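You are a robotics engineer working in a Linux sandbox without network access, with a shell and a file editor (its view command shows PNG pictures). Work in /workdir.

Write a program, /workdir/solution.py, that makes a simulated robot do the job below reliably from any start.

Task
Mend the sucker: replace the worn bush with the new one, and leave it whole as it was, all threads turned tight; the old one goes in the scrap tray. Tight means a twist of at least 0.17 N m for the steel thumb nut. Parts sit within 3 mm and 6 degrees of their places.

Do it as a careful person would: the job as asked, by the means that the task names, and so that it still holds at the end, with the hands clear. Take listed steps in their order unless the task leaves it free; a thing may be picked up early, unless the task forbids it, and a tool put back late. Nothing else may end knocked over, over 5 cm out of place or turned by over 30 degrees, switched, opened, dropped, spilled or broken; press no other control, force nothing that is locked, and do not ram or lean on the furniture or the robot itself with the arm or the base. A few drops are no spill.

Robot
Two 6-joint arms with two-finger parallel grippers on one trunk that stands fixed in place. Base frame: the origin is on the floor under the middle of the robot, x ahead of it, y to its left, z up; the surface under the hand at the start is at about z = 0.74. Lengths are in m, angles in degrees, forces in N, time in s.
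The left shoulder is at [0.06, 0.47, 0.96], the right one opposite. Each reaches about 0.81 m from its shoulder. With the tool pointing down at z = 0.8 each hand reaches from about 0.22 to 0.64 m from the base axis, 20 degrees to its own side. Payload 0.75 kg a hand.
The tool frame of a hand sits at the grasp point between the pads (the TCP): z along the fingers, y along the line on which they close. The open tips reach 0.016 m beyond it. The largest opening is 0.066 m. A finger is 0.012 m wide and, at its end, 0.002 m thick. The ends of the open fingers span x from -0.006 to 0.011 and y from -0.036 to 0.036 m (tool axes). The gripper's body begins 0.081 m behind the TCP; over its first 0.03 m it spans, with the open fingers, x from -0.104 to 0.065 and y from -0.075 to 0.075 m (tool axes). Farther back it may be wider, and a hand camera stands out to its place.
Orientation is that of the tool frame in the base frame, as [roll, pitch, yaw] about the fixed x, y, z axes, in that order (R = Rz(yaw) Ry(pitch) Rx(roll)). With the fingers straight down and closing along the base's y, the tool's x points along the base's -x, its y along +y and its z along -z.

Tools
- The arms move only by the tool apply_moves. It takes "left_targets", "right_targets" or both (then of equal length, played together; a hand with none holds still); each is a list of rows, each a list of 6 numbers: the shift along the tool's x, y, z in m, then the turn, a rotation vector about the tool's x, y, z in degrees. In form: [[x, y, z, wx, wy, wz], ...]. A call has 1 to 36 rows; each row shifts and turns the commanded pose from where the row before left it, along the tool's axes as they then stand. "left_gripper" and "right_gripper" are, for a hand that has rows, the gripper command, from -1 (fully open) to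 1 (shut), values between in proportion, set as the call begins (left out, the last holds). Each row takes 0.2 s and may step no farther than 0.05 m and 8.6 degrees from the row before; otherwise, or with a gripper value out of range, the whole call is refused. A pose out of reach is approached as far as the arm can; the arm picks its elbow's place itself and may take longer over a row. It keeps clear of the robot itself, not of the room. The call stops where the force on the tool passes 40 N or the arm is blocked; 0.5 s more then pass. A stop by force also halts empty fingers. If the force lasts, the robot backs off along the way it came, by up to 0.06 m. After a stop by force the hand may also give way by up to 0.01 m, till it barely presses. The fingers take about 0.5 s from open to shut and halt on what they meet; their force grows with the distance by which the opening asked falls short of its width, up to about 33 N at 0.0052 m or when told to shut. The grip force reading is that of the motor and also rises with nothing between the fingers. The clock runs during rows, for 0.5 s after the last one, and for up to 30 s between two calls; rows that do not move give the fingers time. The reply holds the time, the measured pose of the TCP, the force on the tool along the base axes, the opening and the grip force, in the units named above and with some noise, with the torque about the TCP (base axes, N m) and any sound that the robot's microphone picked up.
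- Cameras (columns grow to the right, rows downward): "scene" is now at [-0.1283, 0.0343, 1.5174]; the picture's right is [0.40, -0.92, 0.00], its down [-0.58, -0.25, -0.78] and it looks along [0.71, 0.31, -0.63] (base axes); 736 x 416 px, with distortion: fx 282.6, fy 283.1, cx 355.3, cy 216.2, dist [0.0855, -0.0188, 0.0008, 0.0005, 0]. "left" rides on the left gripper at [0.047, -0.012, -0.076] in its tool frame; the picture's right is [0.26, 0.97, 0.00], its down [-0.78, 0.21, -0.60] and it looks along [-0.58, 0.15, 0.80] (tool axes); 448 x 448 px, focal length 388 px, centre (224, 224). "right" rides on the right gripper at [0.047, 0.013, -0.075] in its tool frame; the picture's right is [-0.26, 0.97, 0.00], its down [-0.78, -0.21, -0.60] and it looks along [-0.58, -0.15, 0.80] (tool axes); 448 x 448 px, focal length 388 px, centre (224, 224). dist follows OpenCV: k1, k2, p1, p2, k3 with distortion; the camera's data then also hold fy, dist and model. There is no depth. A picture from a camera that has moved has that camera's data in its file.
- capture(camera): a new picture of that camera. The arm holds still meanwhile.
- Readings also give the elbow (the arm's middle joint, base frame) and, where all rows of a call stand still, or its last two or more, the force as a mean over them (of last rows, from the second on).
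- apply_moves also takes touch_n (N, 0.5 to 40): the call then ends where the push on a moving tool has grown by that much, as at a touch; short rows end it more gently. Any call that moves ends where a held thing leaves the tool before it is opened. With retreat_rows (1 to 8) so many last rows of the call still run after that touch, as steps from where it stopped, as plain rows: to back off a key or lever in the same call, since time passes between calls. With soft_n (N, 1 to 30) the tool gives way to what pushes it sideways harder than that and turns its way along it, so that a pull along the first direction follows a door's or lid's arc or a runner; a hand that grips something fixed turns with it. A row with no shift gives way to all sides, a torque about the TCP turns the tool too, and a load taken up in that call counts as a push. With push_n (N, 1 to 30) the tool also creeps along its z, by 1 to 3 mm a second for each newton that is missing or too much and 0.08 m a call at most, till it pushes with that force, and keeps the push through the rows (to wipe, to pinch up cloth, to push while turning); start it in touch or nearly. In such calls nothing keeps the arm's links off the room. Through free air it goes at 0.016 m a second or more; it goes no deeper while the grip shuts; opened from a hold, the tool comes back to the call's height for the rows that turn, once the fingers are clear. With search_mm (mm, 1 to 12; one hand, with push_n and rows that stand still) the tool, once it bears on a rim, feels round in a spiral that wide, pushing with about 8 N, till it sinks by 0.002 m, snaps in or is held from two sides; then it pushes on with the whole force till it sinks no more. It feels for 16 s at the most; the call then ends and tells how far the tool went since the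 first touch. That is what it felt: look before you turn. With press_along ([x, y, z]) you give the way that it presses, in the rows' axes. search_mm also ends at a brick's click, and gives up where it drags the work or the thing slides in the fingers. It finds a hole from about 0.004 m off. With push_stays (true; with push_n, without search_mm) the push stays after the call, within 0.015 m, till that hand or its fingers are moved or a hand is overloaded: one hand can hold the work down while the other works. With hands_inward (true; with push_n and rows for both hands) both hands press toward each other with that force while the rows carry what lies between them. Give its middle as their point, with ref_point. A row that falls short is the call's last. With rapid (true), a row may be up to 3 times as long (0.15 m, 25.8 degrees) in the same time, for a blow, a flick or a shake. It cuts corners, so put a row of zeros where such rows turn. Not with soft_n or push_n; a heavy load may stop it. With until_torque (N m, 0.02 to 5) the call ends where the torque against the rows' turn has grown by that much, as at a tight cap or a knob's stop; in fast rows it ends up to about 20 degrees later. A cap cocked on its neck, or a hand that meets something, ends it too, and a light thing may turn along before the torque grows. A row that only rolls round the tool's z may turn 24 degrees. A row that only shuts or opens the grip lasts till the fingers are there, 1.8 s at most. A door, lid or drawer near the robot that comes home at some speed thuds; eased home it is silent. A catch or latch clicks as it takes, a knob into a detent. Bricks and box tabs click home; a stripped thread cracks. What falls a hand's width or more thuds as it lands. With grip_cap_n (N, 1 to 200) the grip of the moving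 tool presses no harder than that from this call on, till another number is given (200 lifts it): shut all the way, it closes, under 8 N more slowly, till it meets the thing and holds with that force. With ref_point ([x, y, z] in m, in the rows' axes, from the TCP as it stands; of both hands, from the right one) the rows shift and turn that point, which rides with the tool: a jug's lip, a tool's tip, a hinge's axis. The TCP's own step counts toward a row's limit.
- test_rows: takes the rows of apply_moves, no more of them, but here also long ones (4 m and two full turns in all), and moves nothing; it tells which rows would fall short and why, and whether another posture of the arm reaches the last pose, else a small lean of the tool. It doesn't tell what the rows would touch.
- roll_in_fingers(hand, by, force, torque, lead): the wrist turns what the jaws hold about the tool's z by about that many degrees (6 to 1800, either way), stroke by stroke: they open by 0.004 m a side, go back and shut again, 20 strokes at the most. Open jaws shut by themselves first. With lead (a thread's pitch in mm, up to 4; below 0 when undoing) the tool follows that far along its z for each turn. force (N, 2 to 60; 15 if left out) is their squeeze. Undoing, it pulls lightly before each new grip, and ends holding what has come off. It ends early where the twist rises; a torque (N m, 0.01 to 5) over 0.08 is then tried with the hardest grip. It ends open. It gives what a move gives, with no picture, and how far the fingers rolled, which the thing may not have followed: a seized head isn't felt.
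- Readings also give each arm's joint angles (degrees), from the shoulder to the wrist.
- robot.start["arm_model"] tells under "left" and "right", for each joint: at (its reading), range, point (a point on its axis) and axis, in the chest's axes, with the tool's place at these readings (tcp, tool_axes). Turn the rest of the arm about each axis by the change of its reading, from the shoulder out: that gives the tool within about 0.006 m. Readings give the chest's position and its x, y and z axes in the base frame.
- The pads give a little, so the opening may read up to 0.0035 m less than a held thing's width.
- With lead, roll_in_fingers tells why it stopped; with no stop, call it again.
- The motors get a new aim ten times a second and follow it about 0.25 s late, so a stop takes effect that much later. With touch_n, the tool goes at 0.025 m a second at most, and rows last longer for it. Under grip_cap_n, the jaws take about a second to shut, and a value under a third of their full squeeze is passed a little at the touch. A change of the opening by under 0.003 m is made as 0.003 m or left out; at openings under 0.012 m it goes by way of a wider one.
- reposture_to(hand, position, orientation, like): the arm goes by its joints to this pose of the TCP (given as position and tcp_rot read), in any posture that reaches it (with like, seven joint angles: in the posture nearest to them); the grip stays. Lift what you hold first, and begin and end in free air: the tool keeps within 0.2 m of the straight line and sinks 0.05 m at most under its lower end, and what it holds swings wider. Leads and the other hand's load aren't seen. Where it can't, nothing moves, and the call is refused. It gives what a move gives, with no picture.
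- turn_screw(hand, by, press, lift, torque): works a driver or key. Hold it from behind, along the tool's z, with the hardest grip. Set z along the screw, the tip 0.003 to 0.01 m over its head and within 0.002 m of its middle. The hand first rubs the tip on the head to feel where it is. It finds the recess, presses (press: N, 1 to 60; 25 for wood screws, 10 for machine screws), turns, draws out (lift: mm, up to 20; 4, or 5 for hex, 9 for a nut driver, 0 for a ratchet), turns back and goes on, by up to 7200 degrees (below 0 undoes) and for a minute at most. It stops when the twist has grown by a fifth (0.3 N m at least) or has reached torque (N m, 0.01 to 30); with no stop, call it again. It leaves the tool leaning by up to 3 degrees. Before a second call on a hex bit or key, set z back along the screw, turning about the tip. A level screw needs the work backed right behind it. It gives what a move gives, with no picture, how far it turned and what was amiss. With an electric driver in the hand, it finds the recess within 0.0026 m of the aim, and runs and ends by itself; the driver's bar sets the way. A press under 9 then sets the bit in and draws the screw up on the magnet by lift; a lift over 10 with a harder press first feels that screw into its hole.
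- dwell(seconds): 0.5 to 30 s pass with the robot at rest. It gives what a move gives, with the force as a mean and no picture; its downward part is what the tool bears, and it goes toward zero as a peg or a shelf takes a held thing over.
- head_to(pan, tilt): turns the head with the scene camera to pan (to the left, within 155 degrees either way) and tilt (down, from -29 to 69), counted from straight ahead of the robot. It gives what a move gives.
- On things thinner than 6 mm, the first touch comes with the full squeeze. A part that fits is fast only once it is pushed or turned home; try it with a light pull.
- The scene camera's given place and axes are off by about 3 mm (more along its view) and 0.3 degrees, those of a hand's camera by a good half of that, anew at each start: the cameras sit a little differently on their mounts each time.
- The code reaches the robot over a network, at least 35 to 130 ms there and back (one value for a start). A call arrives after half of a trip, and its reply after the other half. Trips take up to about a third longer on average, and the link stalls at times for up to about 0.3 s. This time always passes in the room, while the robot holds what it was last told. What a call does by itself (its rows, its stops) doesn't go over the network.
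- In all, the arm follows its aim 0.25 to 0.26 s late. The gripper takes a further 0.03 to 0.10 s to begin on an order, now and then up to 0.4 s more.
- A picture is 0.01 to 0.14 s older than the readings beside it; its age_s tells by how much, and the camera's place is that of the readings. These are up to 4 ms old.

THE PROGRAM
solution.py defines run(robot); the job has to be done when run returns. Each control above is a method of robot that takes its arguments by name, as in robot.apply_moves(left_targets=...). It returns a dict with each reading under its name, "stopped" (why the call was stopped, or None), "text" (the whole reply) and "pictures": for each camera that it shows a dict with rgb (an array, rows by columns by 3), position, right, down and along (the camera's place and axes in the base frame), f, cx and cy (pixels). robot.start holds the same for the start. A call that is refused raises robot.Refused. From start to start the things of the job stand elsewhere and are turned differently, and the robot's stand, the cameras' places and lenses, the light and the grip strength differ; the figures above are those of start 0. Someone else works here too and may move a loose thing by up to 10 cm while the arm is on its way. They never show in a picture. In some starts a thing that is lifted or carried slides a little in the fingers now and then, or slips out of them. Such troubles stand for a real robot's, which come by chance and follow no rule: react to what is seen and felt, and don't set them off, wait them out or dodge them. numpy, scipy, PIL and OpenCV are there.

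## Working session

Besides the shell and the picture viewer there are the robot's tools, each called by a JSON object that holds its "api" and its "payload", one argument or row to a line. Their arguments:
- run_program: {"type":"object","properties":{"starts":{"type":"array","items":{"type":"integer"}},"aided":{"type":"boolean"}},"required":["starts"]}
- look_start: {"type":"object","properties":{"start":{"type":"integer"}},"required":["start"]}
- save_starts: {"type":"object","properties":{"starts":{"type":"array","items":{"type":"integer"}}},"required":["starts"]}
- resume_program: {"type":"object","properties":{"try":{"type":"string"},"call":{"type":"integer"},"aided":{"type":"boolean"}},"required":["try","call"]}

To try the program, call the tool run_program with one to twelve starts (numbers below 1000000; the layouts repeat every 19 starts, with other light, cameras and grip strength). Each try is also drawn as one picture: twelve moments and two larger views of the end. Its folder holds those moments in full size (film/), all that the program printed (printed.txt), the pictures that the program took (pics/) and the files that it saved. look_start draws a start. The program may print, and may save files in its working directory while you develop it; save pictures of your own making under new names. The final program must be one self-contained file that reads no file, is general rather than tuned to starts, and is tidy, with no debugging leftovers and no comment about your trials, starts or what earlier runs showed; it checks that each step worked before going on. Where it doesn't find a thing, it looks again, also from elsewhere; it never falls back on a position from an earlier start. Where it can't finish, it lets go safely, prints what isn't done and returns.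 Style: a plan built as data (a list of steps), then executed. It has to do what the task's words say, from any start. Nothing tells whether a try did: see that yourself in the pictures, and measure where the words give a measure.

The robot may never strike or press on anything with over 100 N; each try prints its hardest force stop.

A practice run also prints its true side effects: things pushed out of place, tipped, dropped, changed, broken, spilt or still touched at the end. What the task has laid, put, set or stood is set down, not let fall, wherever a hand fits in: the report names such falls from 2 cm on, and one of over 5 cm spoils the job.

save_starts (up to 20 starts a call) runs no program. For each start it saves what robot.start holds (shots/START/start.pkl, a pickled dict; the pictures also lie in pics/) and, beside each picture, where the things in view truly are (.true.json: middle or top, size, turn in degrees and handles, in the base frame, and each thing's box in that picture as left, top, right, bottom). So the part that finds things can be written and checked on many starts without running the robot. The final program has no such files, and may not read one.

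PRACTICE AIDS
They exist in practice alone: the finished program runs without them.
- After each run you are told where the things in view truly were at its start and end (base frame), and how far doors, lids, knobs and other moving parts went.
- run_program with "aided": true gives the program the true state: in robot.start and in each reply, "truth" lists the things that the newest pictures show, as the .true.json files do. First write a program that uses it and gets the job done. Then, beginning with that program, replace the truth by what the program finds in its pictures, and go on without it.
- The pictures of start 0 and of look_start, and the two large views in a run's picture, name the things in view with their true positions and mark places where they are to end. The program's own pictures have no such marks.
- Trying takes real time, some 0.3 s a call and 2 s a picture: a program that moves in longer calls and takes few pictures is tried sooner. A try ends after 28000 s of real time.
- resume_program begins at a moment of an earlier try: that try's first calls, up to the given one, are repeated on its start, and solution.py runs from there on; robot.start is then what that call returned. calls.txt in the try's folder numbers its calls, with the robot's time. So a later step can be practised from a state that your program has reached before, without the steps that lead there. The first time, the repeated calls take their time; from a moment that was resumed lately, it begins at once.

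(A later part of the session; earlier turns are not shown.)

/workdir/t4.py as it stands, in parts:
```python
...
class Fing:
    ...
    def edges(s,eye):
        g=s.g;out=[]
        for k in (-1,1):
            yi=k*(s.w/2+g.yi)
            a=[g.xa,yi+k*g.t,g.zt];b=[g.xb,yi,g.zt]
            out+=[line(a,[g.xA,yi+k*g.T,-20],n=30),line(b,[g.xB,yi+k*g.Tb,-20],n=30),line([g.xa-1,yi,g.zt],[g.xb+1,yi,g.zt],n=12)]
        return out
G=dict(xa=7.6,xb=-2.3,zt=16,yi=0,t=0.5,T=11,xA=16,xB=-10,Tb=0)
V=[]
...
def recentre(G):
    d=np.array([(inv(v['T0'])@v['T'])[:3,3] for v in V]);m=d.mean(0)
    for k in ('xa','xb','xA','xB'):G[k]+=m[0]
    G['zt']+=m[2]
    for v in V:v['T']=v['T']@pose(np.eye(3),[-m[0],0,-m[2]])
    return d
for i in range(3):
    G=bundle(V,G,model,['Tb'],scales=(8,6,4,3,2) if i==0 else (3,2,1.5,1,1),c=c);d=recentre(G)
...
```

View /workdir/v/a.png

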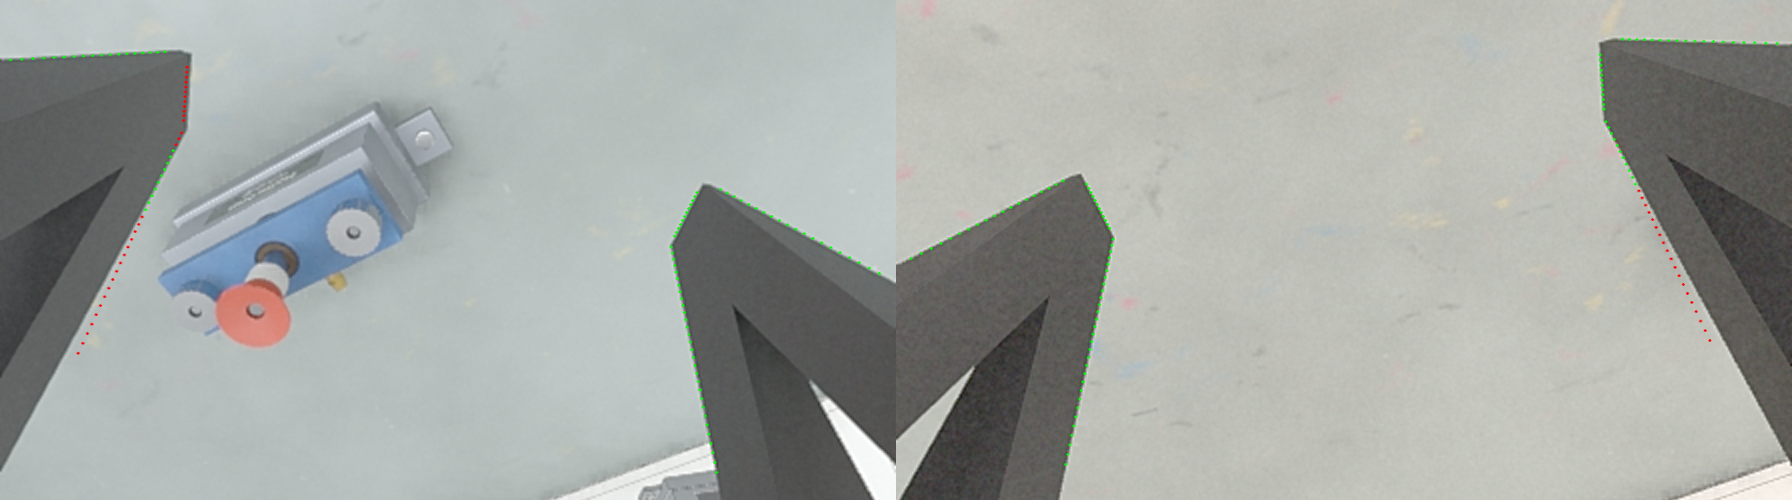

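```bash
cd /workdir; sed -i "s/\['Tb'\]/[]/g; s/line(\[g.xa-1,yi,g.zt\],\[g.xb+1,yi,g.zt\],n=12)/line([g.xa-1.5,yi,g.zt+g.dz],[g.xb+1,yi,g.zt],n=12)/; s/xB=-10,Tb=0/xB=-10,Tb=1,dz=0/; s/range(3):/range(5):/; s/if i==0/if i<2/" t4.py; python3 t4.py | cut -c1-250 | tail -5
```

```text
xa=8.72(0.69), xb=-0.45(0.81), zt=13.21(1.48), yi=-0.95(0.53), t=3.50(0.57), T=17.22(1.11), xA=15.62(0.50), xB=-12.32(1.30), Tb=3.26(0.17), dz=-0.07(0.19)
score [0.9  0.94 0.86 0.91 0.92 0.96 0.92 0.81 0.91 0.88 0.92 0.95 0.92 0.95 0.94 0.93 0.95 0.8  0.95 0.96 0.82 0.97 0.84 0.94 0.96 0.92 0.93 0.87 0.87 0.91 0.91 0.9  0.9
 0.96 0.87 0.93 0.83 0.92]
{'xa': 8.74, 'xb': -0.43, 'zt': 13.21, 'yi': -0.95, 't': 3.5, 'T': 17.22, 'xA': 15.63, 'xB': -12.31, 'Tb': 3.26, 'dz': -0.07}
[-0.3377 -0.5554  0.565 ] [ 0.3652  1.245  -0.5504] [1.447  1.3167 1.7578] [3.4827 3.4979 4.9557]
```

```bash
cd /workdir; sed -i "s/G,model,\[\]/G,model,['zt','yi','dz']/g; s/    G\['zt'\]+=m\[2\]/    m[2]=0/" t4.py; python3 t4.py | cut -c1-250 | tail -4; python3 - <<'E'
import pickle,numpy as np,cv2,json
from PIL import Image
ims=[]
for s in range(19):
    st=pickle.load(open(f'shots/{s}/start.pkl','rb'));p=st['pictures']['scene']
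    T=json.load(open(f'shots/{s}/pics/000_scene.true.json'))['things']
    b=[t['box'] for t in T if t['name']=='blue cover plate'][0]
    x,y=(b[0]+b[2])//2,(b[1]+b[3])//2
    ims.append(cv2.resize(p['rgb'][y-30:y+40,x-55:x+55],None,fx=3.4,fy=3.4,interpolation=cv2.INTER_CUBIC))
    if s<19: print(s,p['f'],p['position'],end='; ')
ims.append(ims[0]*0)
Image.fromarray(np.vstack([np.hstack(ims[i:i+5]) for i in range(0,20,5)])).save('v/a.png')
E
```

```text
score [0.9  0.94 0.87 0.91 0.92 0.96 0.92 0.8  0.91 0.88 0.92 0.94 0.93 0.94 0.94 0.93 0.95 0.8  0.94 0.96 0.83 0.97 0.84 0.94 0.96 0.92 0.93 0.87 0.88 0.91 0.9  0.91 0.9
 0.96 0.87 0.93 0.83 0.92]
{'xa': 7.63, 'xb': -1.83, 'zt': 16.0, 'yi': 0.0, 't': 3.6, 'T': 18.47, 'xA': 15.1, 'xB': -14.71, 'Tb': 3.54, 'dz': 0.0}
[-0.3704 -0.1993  0.367 ] [ 0.3361  0.8809 -0.7455] [1.486  1.1272 1.8036] [3.578  3.2022 4.877 ]
0 282.6 [-0.1283  0.0343  1.5174]; 1 258.6 [-0.1339 -0.0142  1.4986]; 2 253.1 [-0.125   0.024   1.5173]; 3 282.5 [-0.136   0.0107  1.4954]; 4 267.5 [-0.1285  0.0174  1.5074]; 5 292.1 [-1.263e-01  7.000e-04  1.508e+00]; 6 292.7 [-0.1365  0.0142  1.4954]; 7 330.6 [-0.1359 -0.0197  1.4976]; 8 282.0 [-0.145   0.024   1.4894]; 9 258.3 [-0.1337  0.0218  1.5014]; 10 296.9 [-0.1474 -0.0188  1.4856]; 11 271.8 [-0.1358  0.0165  1.4969]; 12 349.8 [-0.1375  0.0032  1.4927]; 13 303.9 [-0.1387  0.0178  1.4937]; 14 279.4 [-0.1439  0.0259  1.4912]; 15 349.4 [-0.1365  0.028   1.5005]; 16 326.0 [-0.1386 -0.0188  1.4943]; 17 273.7 [-0.1416  0.0335  1.4973]; 18 338.3 [-0.1365  0.0227  1.498 ]; 
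```

View /workdir/v/a.png

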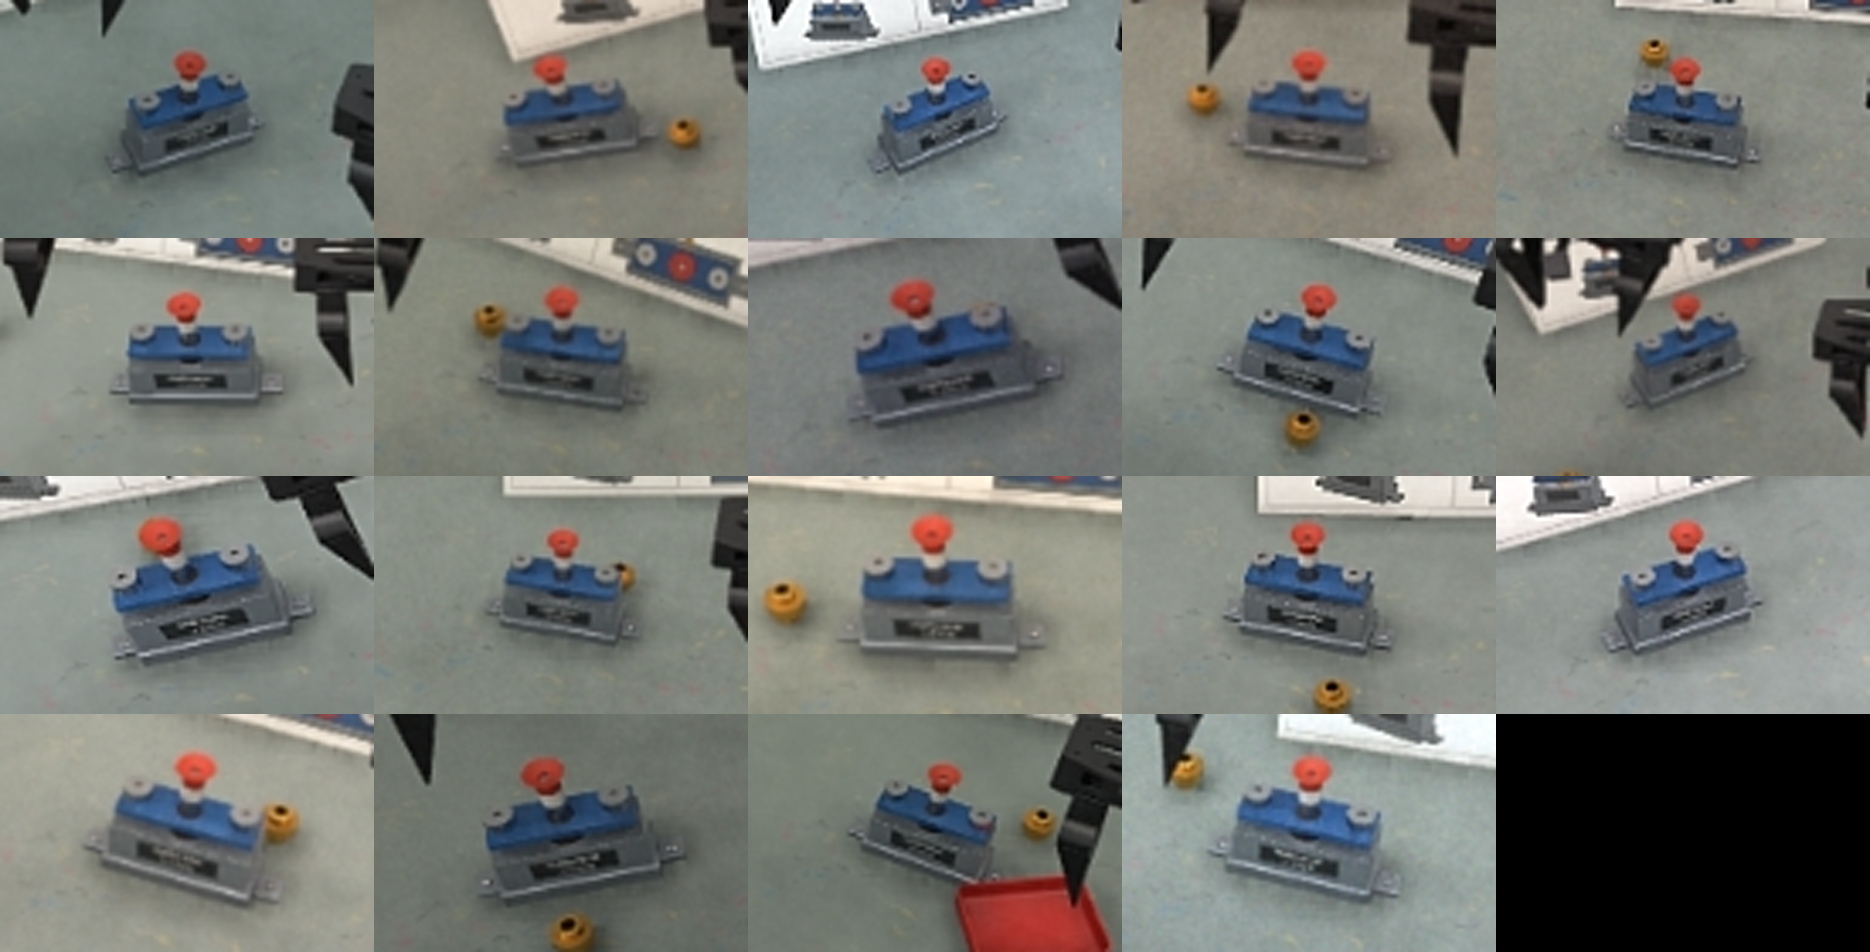

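```bash
cd /workdir; cat > src/p1_shapes.py <<'E'
"""Mend the sucker: strip it, swap the worn bush for the new one, and build it up again.

Lengths are in mm. The arm's readings are corrected by fitting edge models of the sucker and its
parts to the hand camera's pictures; contact is told by the hand falling behind its command.
"""
import cv2
import numpy as np
from scipy.spatial.transform import Rotation

TABLE = 740.0
UP = np.array([0.0, 0.0, 1.0])


class Trouble(Exception):
    """A step could not be done."""


# ---------------------------------------------------------------- poses

def pose(rot=np.eye(3), at=(0, 0, 0)):
    out = np.eye(4)
    out[:3, :3], out[:3, 3] = rot, at
    return out


def shift(x=0.0, y=0.0, z=0.0):
    return pose(at=(x, y, z))


def expm(vector):
    return cv2.Rodrigues(np.asarray(vector, float))[0]


def logm(rot):
    return Rotation.from_matrix(rot).as_rotvec()


def yawed(degrees, at=(0, 0, 0)):
    return pose(expm(UP * np.radians(degrees)), at)


def yaw_of(frame):
    return np.degrees(np.arctan2(frame[1, 0], frame[0, 0]))


def wrap(degrees, period=360):
    return (degrees + period / 2) % period - period / 2


def inv(frame):
    return pose(frame[:3, :3].T, -frame[:3, :3].T @ frame[:3, 3])


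def apply(frame, points):
    return points @ frame[:3, :3].T + frame[:3, 3]


def twist(step, about):
    """The motion by step (shift, rotation vector) about a point."""
    rot = expm(step[3:])
    return pose(rot, about - rot @ about + step[:3])


def nudged(frame, step):
    """The frame moved by step (shift, rotation vector in world axes) about its own origin."""
    return pose(expm(step[3:]) @ frame[:3, :3], frame[:3, 3] + step[:3])


def gap(to, start):
    """The step that takes start to `to`, as nudged uses it."""
    return np.r_[to[:3, 3] - start[:3, 3], logm(to[:3, :3] @ start[:3, :3].T)]


def leaning(lean):
    """Tool axes with the fingers down and leaning by so many degrees toward +x, camera behind."""
    return expm([0, -np.radians(lean), 0]) @ np.diag([-1.0, 1.0, -1.0])


def cross_matrix(v):
    return np.cross(np.eye(3), v)


# ---------------------------------------------------------------- shapes
# A shape tells which points are inside it, and lists its edges as rows (point, direction).

def circle(x, z, radius, step=1.5):
    a = np.linspace(0, 2 * np.pi, max(14, int(2 * np.pi * radius / step)), endpoint=False)
    return np.c_[x + radius * np.cos(a), radius * np.sin(a), 0 * a + z, -np.sin(a), np.cos(a), 0 * a]


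def line(a, b, step=2.5):
    a, b = np.array(a, float), np.array(b, float)
    length = np.linalg.norm(b - a)
    n = max(2, int(length / step))
    return np.c_[a + np.outer((np.arange(n) + 0.5) / n, b - a), np.tile((b - a) / length, (n, 1))]


class Round:
    """A turned shape: (radius, height) from the foot up, with a bore, standing at x."""

    def __init__(self, profile, bore=0.0, x=0.0, mouth=None):
        self.r, self.z = np.array(profile, float).T
        self.bore, self.x = bore, x
        self.mouth = self.z[-1] if mouth is None else mouth

    def inside(self, points, margin=0.25):
        r, z = np.hypot(points[..., 0] - self.x, points[..., 1]), points[..., 2]
        outer = np.minimum(np.interp(z - margin, self.z, self.r), np.interp(z + margin, self.z, self.r))
        inner = self.bore + margin if self.bore else -1
        if self.mouth < self.z[-1]:
            inner = np.interp(z + margin, [self.mouth, self.z[-1]], [inner, self.r[-1] - 1])
        return (z > self.z[0] + margin) & (z < self.z[-1] - margin) & (r < outer - margin) & (r > inner)

    def edges(self, eye):
        out = [circle(self.x, z, r) for r, z in zip(self.r, self.z)]
        if self.bore:
            out.append(circle(self.x, self.mouth, self.bore, 1.0))
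        away, bearing = np.hypot(eye[0] - self.x, eye[1]), np.arctan2(eye[1], eye[0] - self.x)
        for r0, r1, z0, z1 in zip(self.r, self.r[1:], self.z, self.z[1:]):
            if z1 - z0 < 1.5:
                continue
            k = (r0 + (r1 - r0) * (eye[2] - z0) / (z1 - z0)) / away
            if abs(k) < 0.98:
                for a in (bearing + np.arccos(k), bearing - np.arccos(k)):
                    c, s = np.cos(a), np.sin(a)
                    out.append(line([self.x + r0 * c, r0 * s, z0], [self.x + r1 * c, r1 * s, z1], 1.2))
        return out


class Block:
    """A box about the z axis, with upright holes (x, radius)."""

    def __init__(self, half_x, half_y, foot, top, holes=()):
        self.low, self.high = np.array([-half_x, -half_y, foot]), np.array([half_x, half_y, top])
        self.holes = holes

    def inside(self, points, margin=0.25):
        out = ((points > self.low + margin) & (points < self.high - margin)).all(-1)
        for x, radius in self.holes:
            out &= np.hypot(points[..., 0] - x, points[..., 1]) > radius + margin
        return out

    def edges(self, eye):
        (x0, y0, foot), (x1, y1, top) = self.low, self.high
        corners = [(x0, y0), (x1, y0), (x1, y1), (x0, y1)]
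        out = [circle(x, top, radius, 1.0) for x, radius in self.holes]
        for p, q in zip(corners, corners[1:] + corners[:1]):
            out += [line([*p, foot], [*q, foot]), line([*p, top], [*q, top]), line([*p, foot], [*p, top])]
        return out


class Outline:
    """Bare edges, given by their ends; they hide nothing."""

    def __init__(self, lines, step=2.0):
        self.lines = [line(a, b, step) for a, b in lines]

    def inside(self, points):
        return np.zeros(points.shape[:-1], bool)

    def edges(self, eye):
        return self.lines


def loop(corners):
    return Outline(zip(corners, corners[1:] + corners[:1]))


def finger_corners(width, side, back=-55.0):
    """Corners of one finger in the tool frame: four at its tip, four farther back."""
    tip = np.array([[7.6, 0, 16], [7.6, 3.6, 16], [-1.8, 0, 16], [-1.8, 3.6, 16]])
    root = np.array([[15.1, 3.5, -20], [15.1, 18.5, -20], [-14.7, 3.5, -20], [-14.7, 18.5, -20]])
    corners = np.vstack([tip, tip + (root - tip) * (16 - back) / 36])
    return (corners + [0, width / 2, 0]) * [1, side, 1]


def finger_outline(width):
    both = [finger_corners(width, side, -20.0) for side in (-1, 1)]
    return Outline([(c[i], c[j]) for c in both for i, j in ((1, 5), (2, 6), (0, 2))], 1.0)

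E
cat > src/p1b_parts.py <<'E'

# ---------------------------------------------------------------- the sucker and its parts
# The sucker's frame: on the bench under the piston, x along the cover plate, the label facing -y.
# A part's frame: at the middle of its foot.

STUD_X, STUD_TOP, PISTON_TOP = 45.0, 78.0, 109.0
BODY = [Block(59.8, 24, 16.7, 50, [(0, 12.5)]), Block(64.2, 27.2, 0, 16.7), Block(86.5, 11.5, 0, 6.2),
        loop([(-35, -24.1, 23), (35, -24.1, 23), (35, -24.1, 43), (-35, -24.1, 43)]),
        Round([(6.1, 30), (6.1, 85.5), (5, 85.6), (5, 99), (3.5, 99.1), (3.5, PISTON_TOP)])]
BODY += [Round([(6, 50), (6, 60.4), (3, 60.5), (3, STUD_TOP)], x=x) for x in (-STUD_X, STUD_X)]
CUP = [Round([(9.3, 0), (9.3, 11), (16, 16.3)], 3.6, mouth=11.0)]
RING = [Round([(9.15, 0), (9.15, 13.4)], 5.3)]
NUT = [Round([(11.8, 0), (11.8, 12.1)], 3.1)]
PLATE = [Block(58, 19, 0, 7.6, [(0, 10.5), (-STUD_X, 3.5), (STUD_X, 3.5)])]
BUSH = [Round([(12, 0), (12, 12), (16.5, 12.1), (16.5, 22), (9.7, 22.1), (9.7, 30)], 6.4)]

E
cat > src/p2_vision.py <<'E'

# ---------------------------------------------------------------- fitting shapes to a picture

RAY_STEPS = np.cumsum(np.linspace(0.5, 3.5, 64))


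def camera_pose(picture):
    axes = np.array([picture["right"], picture["down"], picture["along"]]).T
    return pose(Rotation.from_matrix(axes).as_matrix(), 1000 * np.array(picture["position"]))


class Fit:
    """Where a thing lies in the camera's frame, the share of its edges found, and how sure it is."""

    def __init__(self, frame, score=0.0, count=0, information=np.zeros((6, 6))):
        self.frame, self.score, self.count, self.information = frame, score, count, information


class View:
    """One picture of a hand camera."""

    def __init__(self, picture):
        self.rgb = picture["rgb"]
        self.f, self.centre = picture["f"], np.array([picture["cx"], picture["cy"]]) - 0.5
        self.smooth = cv2.GaussianBlur(self.rgb.astype(np.float32), (0, 0), 0.7)
        self.hidden = np.zeros(self.rgb.shape[:2], np.uint8)
        self.camera = camera_pose(picture)
        self.maps = None

    def project(self, points):
        return points[..., :2] / points[..., 2:] * self.f + self.centre

    def hide_fingers(self, tool, width):
        for side in (-1, 1):
            corners = self.project(apply(tool, finger_corners(width, side))).astype(np.int32)
            cv2.fillConvexPoly(self.hidden, cv2.convexHull(corners), 1)
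        self.hidden = cv2.dilate(self.hidden, np.ones((7, 7), np.uint8))

    def unblocked(self, points, solids):
        """Which points (camera frame) are in the picture, with no finger or solid before them."""
        pixels = self.project(points)
        ok = (points[:, 2] > 20) & (pixels > 4).all(1) & (pixels < np.array(self.hidden.shape[::-1]) - 5).all(1)
        ok[ok] = self.hidden[pixels[ok, 1].astype(int), pixels[ok, 0].astype(int)] == 0
        seen = points[ok]
        rays = seen[:, None] * np.maximum(1 - RAY_STEPS / np.linalg.norm(seen, axis=1)[:, None], 0.05)[..., None]
        free = np.ones(len(seen), bool)
        for shapes, frame in solids:
            local = apply(inv(frame), rays)
            for shape in shapes:
                free &= ~shape.inside(local).any(1)
        ok[ok] = free
        return ok

    def edges(self, group, frame, others=()):
        """The visible edges of a group of (shapes, place in the group) that lies at frame."""
        rows = []
        for shapes, place in group:
            eye = inv(frame @ place)[:3, 3]
            own = np.vstack([edge for shape in shapes for edge in shape.edges(eye)])
            rows.append(np.c_[apply(place, own[:, :3]), own[:, 3:] @ place[:3, :3].T])
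        rows = np.vstack(rows)
        solids = [(shapes, frame @ place) for shapes, place in group] + list(others)
        return rows[self.unblocked(apply(frame, rows[:, :3]), solids)]

    def across(self, edges, frame):
        """Edge points in the camera's frame, their pixels, and the unit normals in the picture."""
        points = apply(frame, edges[:, :3])
        pixels = self.project(points)
        along = self.project(points + 0.1 * edges[:, 3:] @ frame[:3, :3].T) - pixels
        along /= np.linalg.norm(along, axis=1)[:, None] + 1e-12
        return points, pixels, np.c_[-along[:, 1], along[:, 0]]

    def steps_across(self, pixels, normals, reach):
        """Offsets along the normals at which the colour steps, and the weight (0 to 1) of each."""
        s = np.arange(-reach - 1.5, reach + 1.6, 0.5)
        profile = 0
        for k in (-1.2, 0, 1.2):
            at = (pixels + k * normals[:, ::-1] * [1, -1])[:, None] + s[:, None] * normals[:, None]
            at = at.astype(np.float32)
            profile = profile + cv2.remap(self.smooth, at[..., 0], at[..., 1], cv2.INTER_CUBIC,
                                          borderMode=cv2.BORDER_REPLICATE) / 3
        slope = np.linalg.norm(profile[:, 2:] - profile[:, :-2], axis=2) / np.sqrt(3)
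        a, b, c = slope[:, :-2], slope[:, 1:-1], slope[:, 2:]
        peak = (b > a) & (b >= c) & (b > 2)
        offsets = s[2:-2] + peak * 0.25 * (a - c) / np.minimum(a - 2 * b + c, -1e-6)
        return offsets, peak * b ** 2 / (b ** 2 + 30)

    def refine(self, edges, frame, prior, stiffness, about, scales):
        """Pull the edges onto the picture's, at ever finer scales, against a spring to the prior."""
        for scale in scales:
            points, pixels, normals = self.across(edges, frame)
            offsets, strength = self.steps_across(pixels, normals, max(2, int(2 * scale + 0.5)))
            by_point = np.c_[normals * self.f, -(normals * (pixels - self.centre)).sum(1)] / points[:, 2:]
            by_point = by_point @ frame[:3, :3]
            jacobian = np.c_[by_point, np.cross(edges[:, :3] - about, by_point)]
            moved = inv(prior) @ frame
            stretch = np.r_[apply(moved, about) - about, logm(moved[:3, :3])]
            step = np.zeros(6)
            for _ in range(4):
                weights = strength * np.exp(-0.5 * ((offsets - (jacobian @ step)[:, None]) / scale) ** 2)
                total = weights.sum(1) + 1e-9
                trust = total / (total + 0.25) / (4 * max(scale, 1.0) ** 2)
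                information = jacobian.T @ (jacobian * trust[:, None])
                pull = jacobian.T @ (trust * (weights * offsets).sum(1) / total)
                step = np.linalg.solve(information + stiffness, pull - stiffness @ stretch)
            frame = frame @ twist(step, about)
        return Fit(frame, weights.max(1).mean(), len(edges), information)

    def edge_maps(self):
        """Blurred maps of edge strength for twelve directions."""
        if self.maps is None:
            gx, gy = (cv2.Sobel(self.smooth, cv2.CV_32F, *d) / 8 for d in ((1, 0), (0, 1)))
            power = (gx ** 2 + gy ** 2).mean(2)
            self.maps = []
            for a in np.arange(12) * np.pi / 12:
                share = ((gx * np.cos(a) + gy * np.sin(a)) ** 2).mean(2) / (power + 1e-3)
                strength = (share ** 4 * power / (power + 12) * (self.hidden == 0)).astype(np.float32)
                self.maps.append(cv2.GaussianBlur(strength, (0, 0), 2) - cv2.GaussianBlur(strength, (0, 0), 12))
        return self.maps

    def best_shift(self, edges, frame, reach):
        """The merit and the size of the shift in the picture that lays the edges best."""
        _, pixels, normals = self.across(edges, frame)
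        maps = np.pad(self.edge_maps(), ((0, 0), (reach, reach), (reach, reach)))
        bins = np.round(np.arctan2(normals[:, 1], normals[:, 0]) / (np.pi / 12)).astype(int) % 12
        merit = np.zeros((reach + 1, reach + 1))
        for (x, y), k in zip(np.round(pixels).astype(int), bins):
            if 0 <= x < self.hidden.shape[1] and 0 <= y < self.hidden.shape[0]:
                merit += maps[k, y:y + 2 * reach + 1:2, x:x + 2 * reach + 1:2]
        row, column = np.unravel_index(merit.argmax(), merit.shape)
        return merit.max(), 2 * np.array([column, row]) - reach

    def guesses(self, edges, frame, about, reach, swing):
        """Likely poses round frame: nearer, farther, rolled, and shifted by up to reach pixels."""
        middle = apply(frame, about)
        sight = middle / np.linalg.norm(middle)
        found = []
        for roll in (-4, 0, 4) if swing else (0,):
            for far in (-0.1, -0.05, 0, 0.05, 0.1) if swing else (0,):
                trial = twist(np.r_[middle * far, np.radians(roll) * sight], middle) @ frame
                merit, by = self.best_shift(edges[::1 + len(edges) // 400], trial, reach)
                ray = np.r_[(self.project(middle) + by - self.centre) / self.f, 1]
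                found.append((merit, pose(expm(np.cross(sight, ray / np.linalg.norm(ray)))) @ trial))
        return [trial for _, trial in sorted(found, key=lambda pair: -pair[0])[:4]]

    def fit(self, group, prior, spread, about, others=(), reach=0, swing=False):
        """Find a group near its prior pose; spread is that pose's covariance about a point of it."""
        stiffness, about = np.linalg.inv(spread), np.array(about, float)
        edges = self.edges(group, prior, others)
        best = Fit(prior)
        if len(edges) < 20:
            return best
        for frame in [prior] + (self.guesses(edges, prior, about, reach, swing) if reach else []):
            found = Fit(frame)
            for scales in ((5, 4, 3, 2) if swing else (3, 2), (2, 1.5, 1, 1, 0.7, 0.7)):
                edges = self.edges(group, found.frame, others)
                found = self.refine(edges, found.frame, prior, stiffness, about, scales) \
                    if len(edges) >= 20 else Fit(frame)
            if found.score * np.sqrt(found.count) > 1.02 * best.score * np.sqrt(best.count):
                best = found
        return best


def spread_of(shifts, turns):
    return np.diag(np.r_[shifts, np.radians(turns)] ** 2)

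E
cat > src/p3_arm.py <<'E'

# ---------------------------------------------------------------- the arm

JOINTS = [0, 1, 3, 4, 5, 6]
FULL_OPENING = 66.0
TRAVEL_HEIGHT = TABLE + 170
SAG = np.radians([0, -0.2, 0.2, -0.4, 0, 0.2])
LOCAL_ERROR = spread_of([1.0] * 3, [0.3] * 3)
MOVE_ERROR = spread_of([0.3] * 3, [0.1] * 3)


class Chain:
    """The arm's kinematics, as its motors read."""

    def __init__(self, start, side):
        model = start["arm_model"][side]
        chest = pose(np.array(start["chest axes"]).T, 1000 * np.array(start["chest position"]))
        self.home = np.radians(model["at"])[JOINTS]
        self.limits = np.radians(model["range"])[JOINTS]
        self.points = apply(chest, 1000 * np.array(model["point"])[JOINTS])
        axes = np.array(model["axis"])[JOINTS] @ chest[:3, :3].T
        self.axes = axes / np.linalg.norm(axes, axis=1)[:, None]
        self.tool = chest @ pose(Rotation.from_matrix(np.array(model["tool_axes"]).T).as_matrix(),
                                 1000 * np.array(model["tcp"]))
        self.shoulder = self.points[1]
        self.wrist = apply(inv(self.tool), self.points[4])
        self.length = np.linalg.norm(self.points[2] - self.shoulder) + np.linalg.norm(self.points[4] - self.points[2])

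    def forward(self, angles):
        """The tool's pose and its Jacobian."""
        frame, axes, points = np.eye(4), [], []
        for axis, point, turn in zip(self.axes, self.points, angles - self.home):
            axes.append(frame[:3, :3] @ axis)
            points.append(apply(frame, point))
            frame = frame @ twist(np.r_[0, 0, 0, axis * turn], point)
        frame = frame @ self.tool
        return frame, np.vstack([np.cross(axes, frame[:3, 3] - points).T, np.transpose(axes)])

    def inverse(self, target, angles):
        scale = np.r_[1, 1, 1, 300, 300, 300]
        for _ in range(40):
            frame, jacobian = self.forward(angles)
            miss, jacobian = gap(target, frame) * scale, jacobian * scale[:, None]
            if np.abs(miss).max() < 0.005:
                break
            step = np.linalg.solve(jacobian.T @ jacobian + np.eye(6), jacobian.T @ miss)
            angles = angles + step * min(1, 0.3 / np.abs(step).max())
        return angles

    def spare(self, tool):
        """By how much the wrist could go farther out before the arm is stretched."""
        arm = apply(tool, self.wrist) - self.shoulder
        distance = np.linalg.norm(arm)
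        bend = max(np.radians(7), np.radians(11.5) - np.arcsin(arm[2] / distance))
        return self.length * np.cos(bend) - distance

    def within_reach(self, tool):
        """The pose itself, or the pose drawn in toward the shoulder till the arm reaches it."""
        inward = (self.shoulder - apply(tool, self.wrist)) * [1, 1, 0]
        for _ in range(4):
            tool = shift(*inward / np.linalg.norm(inward) * max(0, -self.spare(tool))) @ tool
        return tool


class Arm:
    """One arm. Poses given to it and told by it are true ones, as far as its camera has shown.

    The error of its readings is kept in a Kalman filter: an offset of each joint, a misplacement
    of the world about `anchor`, and a rest that holds only near the last picture.
    """

    def __init__(self, robot, side):
        self.robot, self.side = robot, side
        self.chain = Chain(robot.start, side)
        self.take(robot.start)
        self.command = self.read
        self.opening = FULL_OPENING
        self.anchor, self.last_seen = np.zeros(3), self.read
        self.error = np.zeros(18)
        self.spread = np.diag(np.r_[np.full(6, np.radians(2)), 6, 6, 3, np.radians([0.3, 0.3, 3]),
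                                    np.sqrt(np.diag(LOCAL_ERROR))] ** 2)
        self.mount = inv(self.read) @ camera_pose(robot.start["pictures"][side])

    def take(self, reply):
        self.reply = reply
        turn = Rotation.from_euler("xyz", reply[self.side + "_tcp_rot"], degrees=True)
        self.read = pose(turn.as_matrix(), 1000 * np.array(reply[self.side + "_position"]))
        self.angles = self.chain.inverse(self.read, np.radians(reply[self.side + "_joint angles"])[JOINTS])
        self.width = 1000 * reply[self.side + "_gripper_width"]

    # -- readings and truth

    def nearness(self, read):
        step = gap(read, self.last_seen)
        return np.exp(-(np.linalg.norm(step[:3]) + 150 * np.linalg.norm(step[3:])) / 200)

    def sensitivity(self, read):
        """How the filter's state moves the tool at a read pose."""
        jacobian = self.chain.forward(self.chain.inverse(self.chain.within_reach(read), self.angles))[1]
        world = np.eye(6)
        world[:3, 3:] = -cross_matrix(read[:3, 3] - self.anchor)
        return np.hstack([jacobian, world, self.nearness(read) * np.eye(6)])

    @property
    def tool(self):
        return nudged(self.read, self.sensitivity(self.read) @ self.error)

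    def reading_for(self, tool):
        read = tool
        for _ in range(2):
            read = nudged(tool, -self.sensitivity(read) @ self.error)
        return read

    def doubt(self):
        """Move the filter on to the present pose; gives the covariance of the tool's pose."""
        keep = np.r_[np.ones(12), np.full(6, self.nearness(self.read))]
        self.error, self.spread = self.error * keep, self.spread * np.outer(keep, keep)
        self.spread[12:, 12:] += (1 - keep[-1] ** 2) * LOCAL_ERROR + MOVE_ERROR
        self.last_seen = self.read
        h = self.sensitivity(self.read)
        return h @ self.spread @ h.T

    def learn(self, tool, information):
        """Take in a tool pose that was fitted with the filter's own prediction as its prior."""
        h = self.sensitivity(self.read)
        prior = h @ self.spread @ h.T
        gain = self.spread @ h.T @ np.linalg.inv(prior)
        self.error = self.error + gain @ (gap(tool, self.read) - h @ self.error)
        self.spread = self.spread - gain @ (prior - np.linalg.inv(np.linalg.inv(prior) + information)) @ gain.T

    def look(self):
        view = View(self.robot.capture(camera=self.side)["pictures"][self.side])
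        view.hide_fingers(inv(self.mount), self.width)
        view.camera = self.tool @ self.mount
        return view

    def find_mount(self):
        """Correct the camera's place on the hand by where it sees the open fingers."""
        view = View(self.robot.capture(camera=self.side)["pictures"][self.side])
        found = view.fit([([finger_outline(self.width)], np.eye(4))], inv(self.mount),
                         spread_of([2, 2, 2], [0.05] * 3), (0, 0, 10), reach=24, swing=True)
        if found.score > 0.6:
            self.mount = inv(found.frame)
        return found.score > 0.6

    # -- moving

    def send(self, commands, opening=None, **options):
        """Play command poses, one a row; an early stop leaves the command where the hand is."""
        for first in range(0, len(commands), 36):
            rows = []
            for command in commands[first:first + 36]:
                step = inv(self.command) @ command
                rows.append([*(step[:3, 3] / 1000).tolist(), *np.degrees(logm(step[:3, :3])).tolist()])
                self.command = command
            if opening is not None:
                self.opening = float(np.clip(opening, 0, FULL_OPENING))
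                options[self.side + "_gripper"] = 1 - 2 * self.opening / FULL_OPENING
            self.take(self.robot.apply_moves(**{self.side + "_targets": rows}, **options))
            if self.reply["stopped"] or "push_n" in options or "out of reach" in self.reply["text"]:
                self.command = self.read
            if self.reply["stopped"]:
                return False
        return True

    def straight(self, start, end, stride):
        step = gap(end, start)
        n = int(np.ceil(max(np.linalg.norm(step[:3]) / stride, np.degrees(np.linalg.norm(step[3:])) / 7, 0.1)))
        return [self.chain.within_reach(nudged(start, step * (k + 1) / n)) for k in range(n)]

    def command_for(self, tool):
        read = self.chain.within_reach(self.reading_for(tool))
        return self.chain.forward(self.chain.inverse(read, self.angles) - SAG)[0]

    def move(self, tool, stride=15, **options):
        """Go straight to a pose, to within what the joints' friction leaves."""
        return self.send(self.straight(self.command, self.command_for(tool), stride), **options)

    def move_by(self, x=0.0, y=0.0, z=0.0, stride=10, **options):
        return self.send(self.straight(self.command, shift(x, y, z) @ self.command, stride), **options)

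    def travel(self, tool, height=TRAVEL_HEIGHT, **options):
        """Go up, across above everything, and down to a pose."""
        end = self.command_for(tool)
        lift = height - (self.tool[2, 3] - self.read[2, 3])
        tops = [shift(z=max(0, lift - c[2, 3])) @ c for c in (self.command, end)]
        rows = self.straight(self.command, tops[0], 20)
        tops = [self.chain.within_reach(top) for top in tops]
        a, b = (self.chain.inverse(top, self.angles) for top in tops)
        step = gap(tops[1], tops[0])
        n = 1 + int(max(np.linalg.norm(step[:3]) / 25, np.degrees(np.abs(b - a).max()) / 4,
                        np.degrees(np.linalg.norm(step[3:])) / 5))
        for k in range(1, n + 1):
            row = self.chain.forward(a + (b - a) * k / n)[0]
            rows.append(self.chain.within_reach(shift(z=max(0, lift - row[2, 3])) @ row))
        rows += self.straight(shift(z=tops[1][2, 3] - end[2, 3]) @ end, end, 15)
        if not self.send(rows, **options):
            raise Trouble(f"the {self.side} hand was stopped on its way: {self.reply['stopped']}")

    def grip(self, opening, rows=3, **options):
        self.send([self.command] * rows, opening, **options)

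    def miss(self, tool, point):
        """How far a point that rides with the tool is from where the pose would put it."""
        return apply(tool, point) - apply(self.tool, point)

    def settle(self, tool, point=np.array([0, 0, 12.0]), level=0.5, height=1.5, tries=30):
        """Work the hand onto a pose against the joints' friction.

        The height is only ever corrected by moving the whole hand; sideways the fine work is left
        to the waist and the wrist's pitch, each pushed on a little till it slips.
        """
        for attempt in range(tries):
            miss = self.miss(tool, point)
            turn = gap(tool, self.tool)[3:]
            askew = np.degrees(np.linalg.norm(turn)) > 1.6 and attempt < tries // 2
            if np.hypot(*miss[:2]) <= level and abs(miss[2]) <= height and not askew:
                return True
            if abs(miss[2]) > height or np.hypot(*miss[:2]) > 3 or askew:
                command = nudged(self.command, 0.8 * np.r_[miss, turn])
            else:
                jacobian = self.chain.forward(self.angles)[1][:2, [0, 4]]
                need, lever = np.linalg.solve(jacobian, miss[:2]), np.linalg.norm(jacobian, axis=0)
                push = np.maximum(0.7 * np.abs(need), np.radians([0.05, 0.13])) * np.sign(need)
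                angles = self.chain.inverse(self.command, self.angles)
                angles[[0, 4]] += push * (np.abs(need) * lever > 0.65 * level)
                command = self.chain.forward(angles)[0]
            self.send(self.straight(self.command, command, 20))
        return False

E
```

```text
(no output)
```

```bash
cd /workdir; cat >> src/p1b_parts.py <<'E'

class Part:
    """A part: its shapes, its width and the height at which the pads take it, and its seat."""

    def __init__(self, name, shapes, width, grip_height, seat, half_size, height, period=0):
        self.name, self.shapes, self.width, self.grip_height = name, shapes, width, grip_height
        self.seat, self.half_size, self.height, self.period = seat, half_size, height, period
        self.middle = np.array([0, 0, height / 2])
        self.place = None
        self.seated = True

    def hold(self, lean, pad_x=2.0):
        """The part's pose in the tool frame when it is taken with the fingers leaning so."""
        rot = leaning(lean)
        return inv(pose(rot, UP * self.grip_height - rot @ [pad_x, 0, 12]))


def make_parts():
    parts = [Part("cup", CUP, 32, 11, shift(z=99), (16, 16), 16.3),
             Part("ring", RING, 18.3, 7, shift(z=85.5), (9.2, 9.2), 13.4),
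             Part("first nut", NUT, 23.6, 7, shift(-STUD_X, 0, 68.1), (12, 12), 12.1),
             Part("second nut", NUT, 23.6, 7, shift(STUD_X, 0, 68.1), (12, 12), 12.1),
             Part("plate", PLATE, 38, 5, shift(z=60.5), (58, 19), 7.6, period=180),
             Part("worn bush", BUSH, 33, 18, shift(z=38), (16.5, 16.5), 30),
             Part("new bush", BUSH, 33, 18, shift(z=38), (16.5, 16.5), 30)]
    parts[-1].seated = False
    return {part.name: part for part in parts}

E
cat > src/x_job0.py <<'E'

class Job:
    def __init__(self, robot):
        self.robot = robot
        self.arms = {side: Arm(robot, side) for side in ("left", "right")}
        self.arm = self.arms["left"]
        self.parts = make_parts()
        self.held = None
        self.hold = None
        th={t['name']:t for t in robot.start['truth'] if 'centre' in t}
        t=th['blue cover plate']
        self.sucker=yawed(t['yaw'],[1000*t['centre'][0],1000*t['centre'][1],TABLE])
        for a in self.arms.values(): a.anchor=self.sucker[:3,3]
        for p in self.parts.values(): p.place=self.sucker@p.seat
        t=th['new bush'];self.parts['new bush'].place=shift(1000*t['centre'][0],1000*t['centre'][1],TABLE)

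    def group(self):
        return [(BODY, np.eye(4))] + [(p.shapes, p.seat) for p in self.parts.values() if p.seated]

    def sight(self, reach=8, swing=False):
        arm = self.arm
        doubt = arm.doubt()
        view = arm.look()
        others = []
        if self.held:
            others = [(self.held.shapes, inv(arm.mount) @ self.hold)]
        axes = np.kron(np.eye(2), self.sucker[:3, :3])
        before=arm.tool
        found = view.fit(self.group(), inv(view.camera) @ self.sucker, axes.T @ doubt @ axes,
                         apply(inv(self.sucker), arm.tool[:3, 3]), others, reach, swing)
        if found.score > 0.3 and found.count > 100:
            arm.learn(self.sucker @ inv(found.frame) @ inv(arm.mount), axes @ found.information @ axes.T)
            view.camera = arm.tool @ arm.mount
        g=gap(arm.tool,before)
        print('  sight',round(found.score,2),found.count,'corr',np.round(g[:3],1),np.round(np.degrees(g[3:]),1))
        return view

    def see_held(self, view):
        arm, part = self.arm, self.held
        found = view.fit([(part.shapes, np.eye(4))], inv(arm.mount) @ self.hold, spread_of([2, 1, 2], [3, 5, 2]),
                         UP * part.grip_height, [(s, inv(view.camera) @ self.sucker @ p) for s, p in self.group()], reach=16)
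        new = arm.mount @ found.frame
        d=inv(self.hold)@new
        print('  held',round(found.score,2),found.count,'moved',np.round(apply(d,UP*part.grip_height)-UP*part.grip_height,1),np.round(np.degrees(logm(d[:3,:3])),1))
        if found.score>0.35: self.hold=new

    def state(self,msg,part=None):
        a=self.arm;t=inv(self.sucker)@a.tool
        s=f"{msg}: tip {np.round(apply(t,np.array([0,0,12.])),1)} lag {np.round(a.read[:3,3]-a.command[:3,3],1)} w {a.width:.1f} g {a.reply['left_grip_force']} F {a.reply['left_ft_force']} Tz {a.reply['left_torque'][2]} {a.reply['stopped'] or ''} {extra(a.reply)}"
        print(s)
    def truth(self,*names):
        for t in DEV['truth'] or []:
            if 'centre' in t and any(n in t['name'] for n in names):
                print('     true',t['name'],np.round(apply(inv(self.sucker),1000*np.array(t['centre']))),'foot',round(t['foot_top_z'][0]*1000-740),'yaw',t['yaw'],'tilt',t['tilt'])

    def tool_at(self,place,yaw,hold=None):
        return yawed(yaw,place[:3,3])@inv(self.hold if hold is None else hold)

    def take(self,part,yaw,lean,pad_x=2.,shut=True):
        arm=self.arm
        hold=part.hold(lean,pad_x);tool=self.tool_at(part.place,yaw,hold)
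        arm.travel(shift(z=25)@tool,opening=part.width+16)
        self.sight()
        arm.move(shift(z=4)@tool,stride=8);arm.settle(shift(z=2)@tool,level=1,height=2.5)
        self.sight(0)
        n=DEV['n'];ok=arm.settle(tool,height=1.2);self.state(f'settled {ok} {DEV["n"]-n}')
        self.hold=hold
        if shut:
            arm.grip(0,rows=4);self.state('gripped')
            self.held=part;part.seated=False
            self.see_held(self.sight(0))

    def park(self,part,x,y,yaw):
        arm=self.arm
        place=yawed(yaw,apply(self.sucker,np.array([x,y,0.])));tool=self.tool_at(place,yaw)
        arm.travel(shift(z=15)@tool);self.see_held(self.sight())
        tool=self.tool_at(place,yaw)
        arm.settle(shift(z=5)@tool,level=2,height=2)
        for i in range(5):
            arm.move_by(z=-2)
        self.state('down')
        arm.grip(part.width+14);self.held=None;part.place=place
        arm.move_by(z=50);self.sight();self.truth(part.name.split()[-1])
E
cat > src/dev.py <<'E'

import pickle as _pickle, time as _time, traceback as _tb
np.set_printoptions(suppress=True, linewidth=200, precision=2)
DEV = dict(n=0, truth=None, log=[], fits=[], pics=[])
def extra(reply):
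    return ' | '.join(l for l in reply['text'].split('\n') if not l.startswith(('left_','right_','chest','head','clock','left joints','right joints')))
class _Robot:
    def __init__(s, r): s._r = r; s.start = r.start; s.Refused = r.Refused
    def __getattr__(s, name):
        f = getattr(s._r, name)
        def call(**kw):
            DEV['n'] += 1
            r = f(**kw)
            if r.get('truth') and r.get('pictures'): DEV['truth'] = r['truth']
            DEV['log'].append((DEV['n'], name, kw, {k: v for k, v in r.items() if k != 'pictures'}))
            for cam, p in r.get('pictures', {}).items():
                DEV['pics'].append((DEV['n'], cam, {**p, 'rgb': cv2.imencode('.png', p['rgb'])[1]}))
            return r
        return call
_fit = View.fit
def _logged_fit(self, group, prior, spread, about, others=(), reach=0, swing=False):
    found = _fit(self, group, prior, spread, about, others, reach, swing)
    names = {id(v): k for k, v in globals().items() if k.isupper() and isinstance(v, list)}
    DEV['fits'].append(dict(n=DEV['pics'][-1][0], group=[(names.get(id(s), '?'), p) for s, p in group], others=[(names.get(id(s), '?'), p) for s, p in others],
        prior=prior, spread=spread, about=about, reach=reach, swing=swing, frame=found.frame, score=found.score, count=found.count, hidden=np.packbits(self.hidden), camera=self.camera))
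    return found
View.fit = _logged_fit
_run = run
def run(robot):
    t = _time.time()
    try: _run(_Robot(robot))
    finally:
        print('calls', DEV['n'], 'pictures', len(DEV['pics']), 'real', round(_time.time() - t))
        DEV['start'] = robot.start
        _pickle.dump(DEV, open('log.pkl', 'wb'))
E
cat > src/x1.py <<'E'

def run(robot):
    J=Job(robot);arm=J.arm;P=J.parts
    R=J.arms['right'];R.travel(pose(leaning(0),[330,-360,1000]))
    m=arm.mount;print('mount',arm.find_mount(),np.round(arm.mount[:3,3]-m[:3,3],1))
    sy=yaw_of(J.sucker)+90
    for yaw,back,z in((sy-15,50,190),(sy-40,45,160)):
        arm.travel(yawed(yaw,J.sucker[:3,3])@pose(leaning(8),[-back,0,z]));J.sight(70,True)
    yaw=sy-25
    J.take(P['cup'],yaw,6)
    for i in range(12):
        arm.move_by(z=5);J.state('pull')
        if i%2: arm.look();J.truth('cup','piston')
    J.see_held(J.sight())
    J.park(P['cup'],-70,-100,yaw)
    J.take(P['ring'],yaw,6)
    for i in range(4):
        arm.move_by(z=10);J.state('pull')
    J.see_held(J.sight());J.truth('ring','piston')
    J.park(P['ring'],-10,-100,yaw)
    nut=P['first nut']
    J.take(nut,yaw,0,0.,shut=False)
    arm.look();J.truth('nut')
    for i in range(8):
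        r=robot.roll_in_fingers(hand='left',by=-360,force=20,lead=-1.0);arm.take(r);arm.command=arm.read;J.state('roll');arm.look();J.truth('nut')
        if 'holding' in r['text'] or 'come off' in r['text'] or arm.width<25: break
E
cat > build.sh <<'E'
#!/bin/bash
cd /workdir
cat src/p1_shapes.py src/p1b_parts.py src/p2_vision.py src/p3_arm.py "$@" > solution.py
E
chmod +x build.sh; ./build.sh src/x_job0.py src/x1.py src/dev.py; python3 -c "import solution"
```

```text
(no output)
```

{"api": "run_program", "payload": {
  "starts": [0],
  "aided": true
}}

```text
start 0: the program ran to its end; ended at 219 s after 159 calls; force stops 0; side effects: lifter cover is still touched; picture: runs/008_start0/film.png
truly, at the start (base frame, m): sucker piston middle [0.509, 0.255, 0.802], turned -45.0 degrees; new bush middle [0.333, 0.271, 0.755], turned 20.0 degrees; blue cover plate middle [0.509, 0.255, 0.804], turned -45.0 degrees; white spacer ring middle [0.509, 0.255, 0.832], turned -45.0 degrees; steel thumb nut middle [0.477, 0.286, 0.814], turned -45.0 degrees; steel thumb nut middle [0.541, 0.223, 0.814], turned -45.0 degrees; red sucker cup middle [0.509, 0.255, 0.847], turned -45.0 degrees; worn bush middle [0.509, 0.255, 0.793], turned -45.0 degrees; scrap tray top [0.516, -0.134, 0.744], turned -56.0 degrees; scrap tray middle [0.516, -0.134, 0.752], turned -56.0 degrees
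truly, at the end (base frame, m): sucker piston middle [0.509, 0.254, 0.811], turned -45.0 degrees; new bush middle [0.333, 0.271, 0.755], turned 20.0 degrees; blue cover plate middle [0.509, 0.255, 0.804], turned -46.0 degrees; white spacer ring middle [0.431, 0.188, 0.746], turned -49.0 degrees; steel thumb nut middle [0.477, 0.286, 0.814], turned 12.0 degrees; steel thumb nut middle [0.541, 0.223, 0.814], turned -45.0 degrees; red sucker cup middle [0.39, 0.234, 0.748], turned -45.0 degrees; worn bush middle [0.509, 0.254, 0.793], turned -45.0 degrees; scrap tray top [0.516, -0.134, 0.744], turned -56.0 degrees; leaflet middle [0.749, 0.534, 0.873], turned -44.0 degrees; scrap tray middle [0.516, -0.134, 0.752], turned -56.0 degrees
ue steel thumb nut [-45.  -1.  74.] foot 68 yaw 12.0 tilt 0
     true steel thumb nut [45.  0. 74.] foot 68 yaw -45.0 tilt 0
roll: tip [-43.4   1.8  54.3] lag [0. 0. 0.] w 47.5 g 20.0 F [0.8, -0.2, 3.6] Tz -0.14 the jaws are shut, and hold nothing fingers rolled: 0.0 | strokes: 0 | stopped: the jaws are shut, and hold nothing
     true steel thumb nut [-45.  -1.  74.] foot 68 yaw 12.0 tilt 0
     true steel thumb nut [45.  0. 74.] foot 68 yaw -45.0 tilt 0
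roll: tip [-43.4   1.8  54.3] lag [0. 0. 0.] w 47.5 g 19.5 F [-5.0, 1.1, 2.0] Tz -0.06 the jaws are shut, and hold nothing fingers rolled: 0.0 | strokes: 0 | stopped: the jaws are shut, and hold nothing
     true steel thumb nut [-45.  -1.  74.] foot 68 yaw 12.0 tilt 0
     true steel thumb nut [45.  0. 74.] foot 68 yaw -45.0 tilt 0
roll: tip [-43.4   1.8  54.3] lag [0. 0. 0.] w 47.5 g 20.5 F [-3.9, 1.4, 2.8] Tz -0.19 the jaws are shut, and hold nothing fingers rolled: 0.0 | strokes: 0 | stopped: the jaws are shut, and hold nothing
     true steel thumb nut [-45.  -1.  74.] foot 68 yaw 12.0 tilt 0
     true steel thumb nut [45.  0. 74.] foot 68 yaw -45.0 tilt 0
roll: tip [-43.4   1.8  54.3] lag [0. 0. 0.] w 47.5 g 20.0 F [4.4, -3.0, 3.0] Tz -0.05 the jaws are shut, and hold nothing fingers rolled: 0.0 | strokes: 0 | stopped: the jaws are shut, and hold nothing
     true steel thumb nut [-45.  -1.  74.] foot 68 yaw 12.0 tilt 0
     true steel thumb nut [45.  0. 74.] foot 68 yaw -45.0 tilt 0
roll: tip [-43.4   1.8  54.2] lag [0. 0. 0.] w 47.5 g 19.9 F [3.8, -2.0, 3.8] Tz -0.08 the jaws are shut, and hold nothing fingers rolled: 0.0 | strokes: 0 | stopped: the jaws are shut, and hold nothing
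     true steel thumb nut [-45.  -1.  74.] foot 68 yaw 12.0 tilt 0
     true steel thumb nut [45.  0. 74.] foot 68 yaw -45.0 tilt 0
roll: tip [-43.4   1.9  54.2] lag [0. 0. 0.] w 47.5 g 20.0 F [3.8, -2.5, 3.3] Tz -0.11 the jaws are shut, and hold nothing fingers rolled: 0.0 | strokes: 0 | stopped: the jaws are shut, and hold nothing
     true steel thumb nut [-45.  -1.  74.] foot 68 yaw 12.0 tilt 0
     true steel thumb nut [45.  0. 74.] foot 68 yaw -45.0 tilt 0
roll: tip [-43.4   1.9  54.2] lag [0. 0. 0.] w 47.5 g 20.2 F [4.9, -2.1, 4.2] Tz -0.1 the jaws are shut, and hold nothing fingers rolled: 0.0 | strokes: 0 | stopped: the jaws are shut, and hold nothing
     true steel thumb nut [-45.  -1.  74.] foot 68 yaw 12.0 tilt 0
     true steel thumb nut [45.  0. 74.] foot 68 yaw -45.0 tilt 0
calls 159 pictures 32 real 236
```

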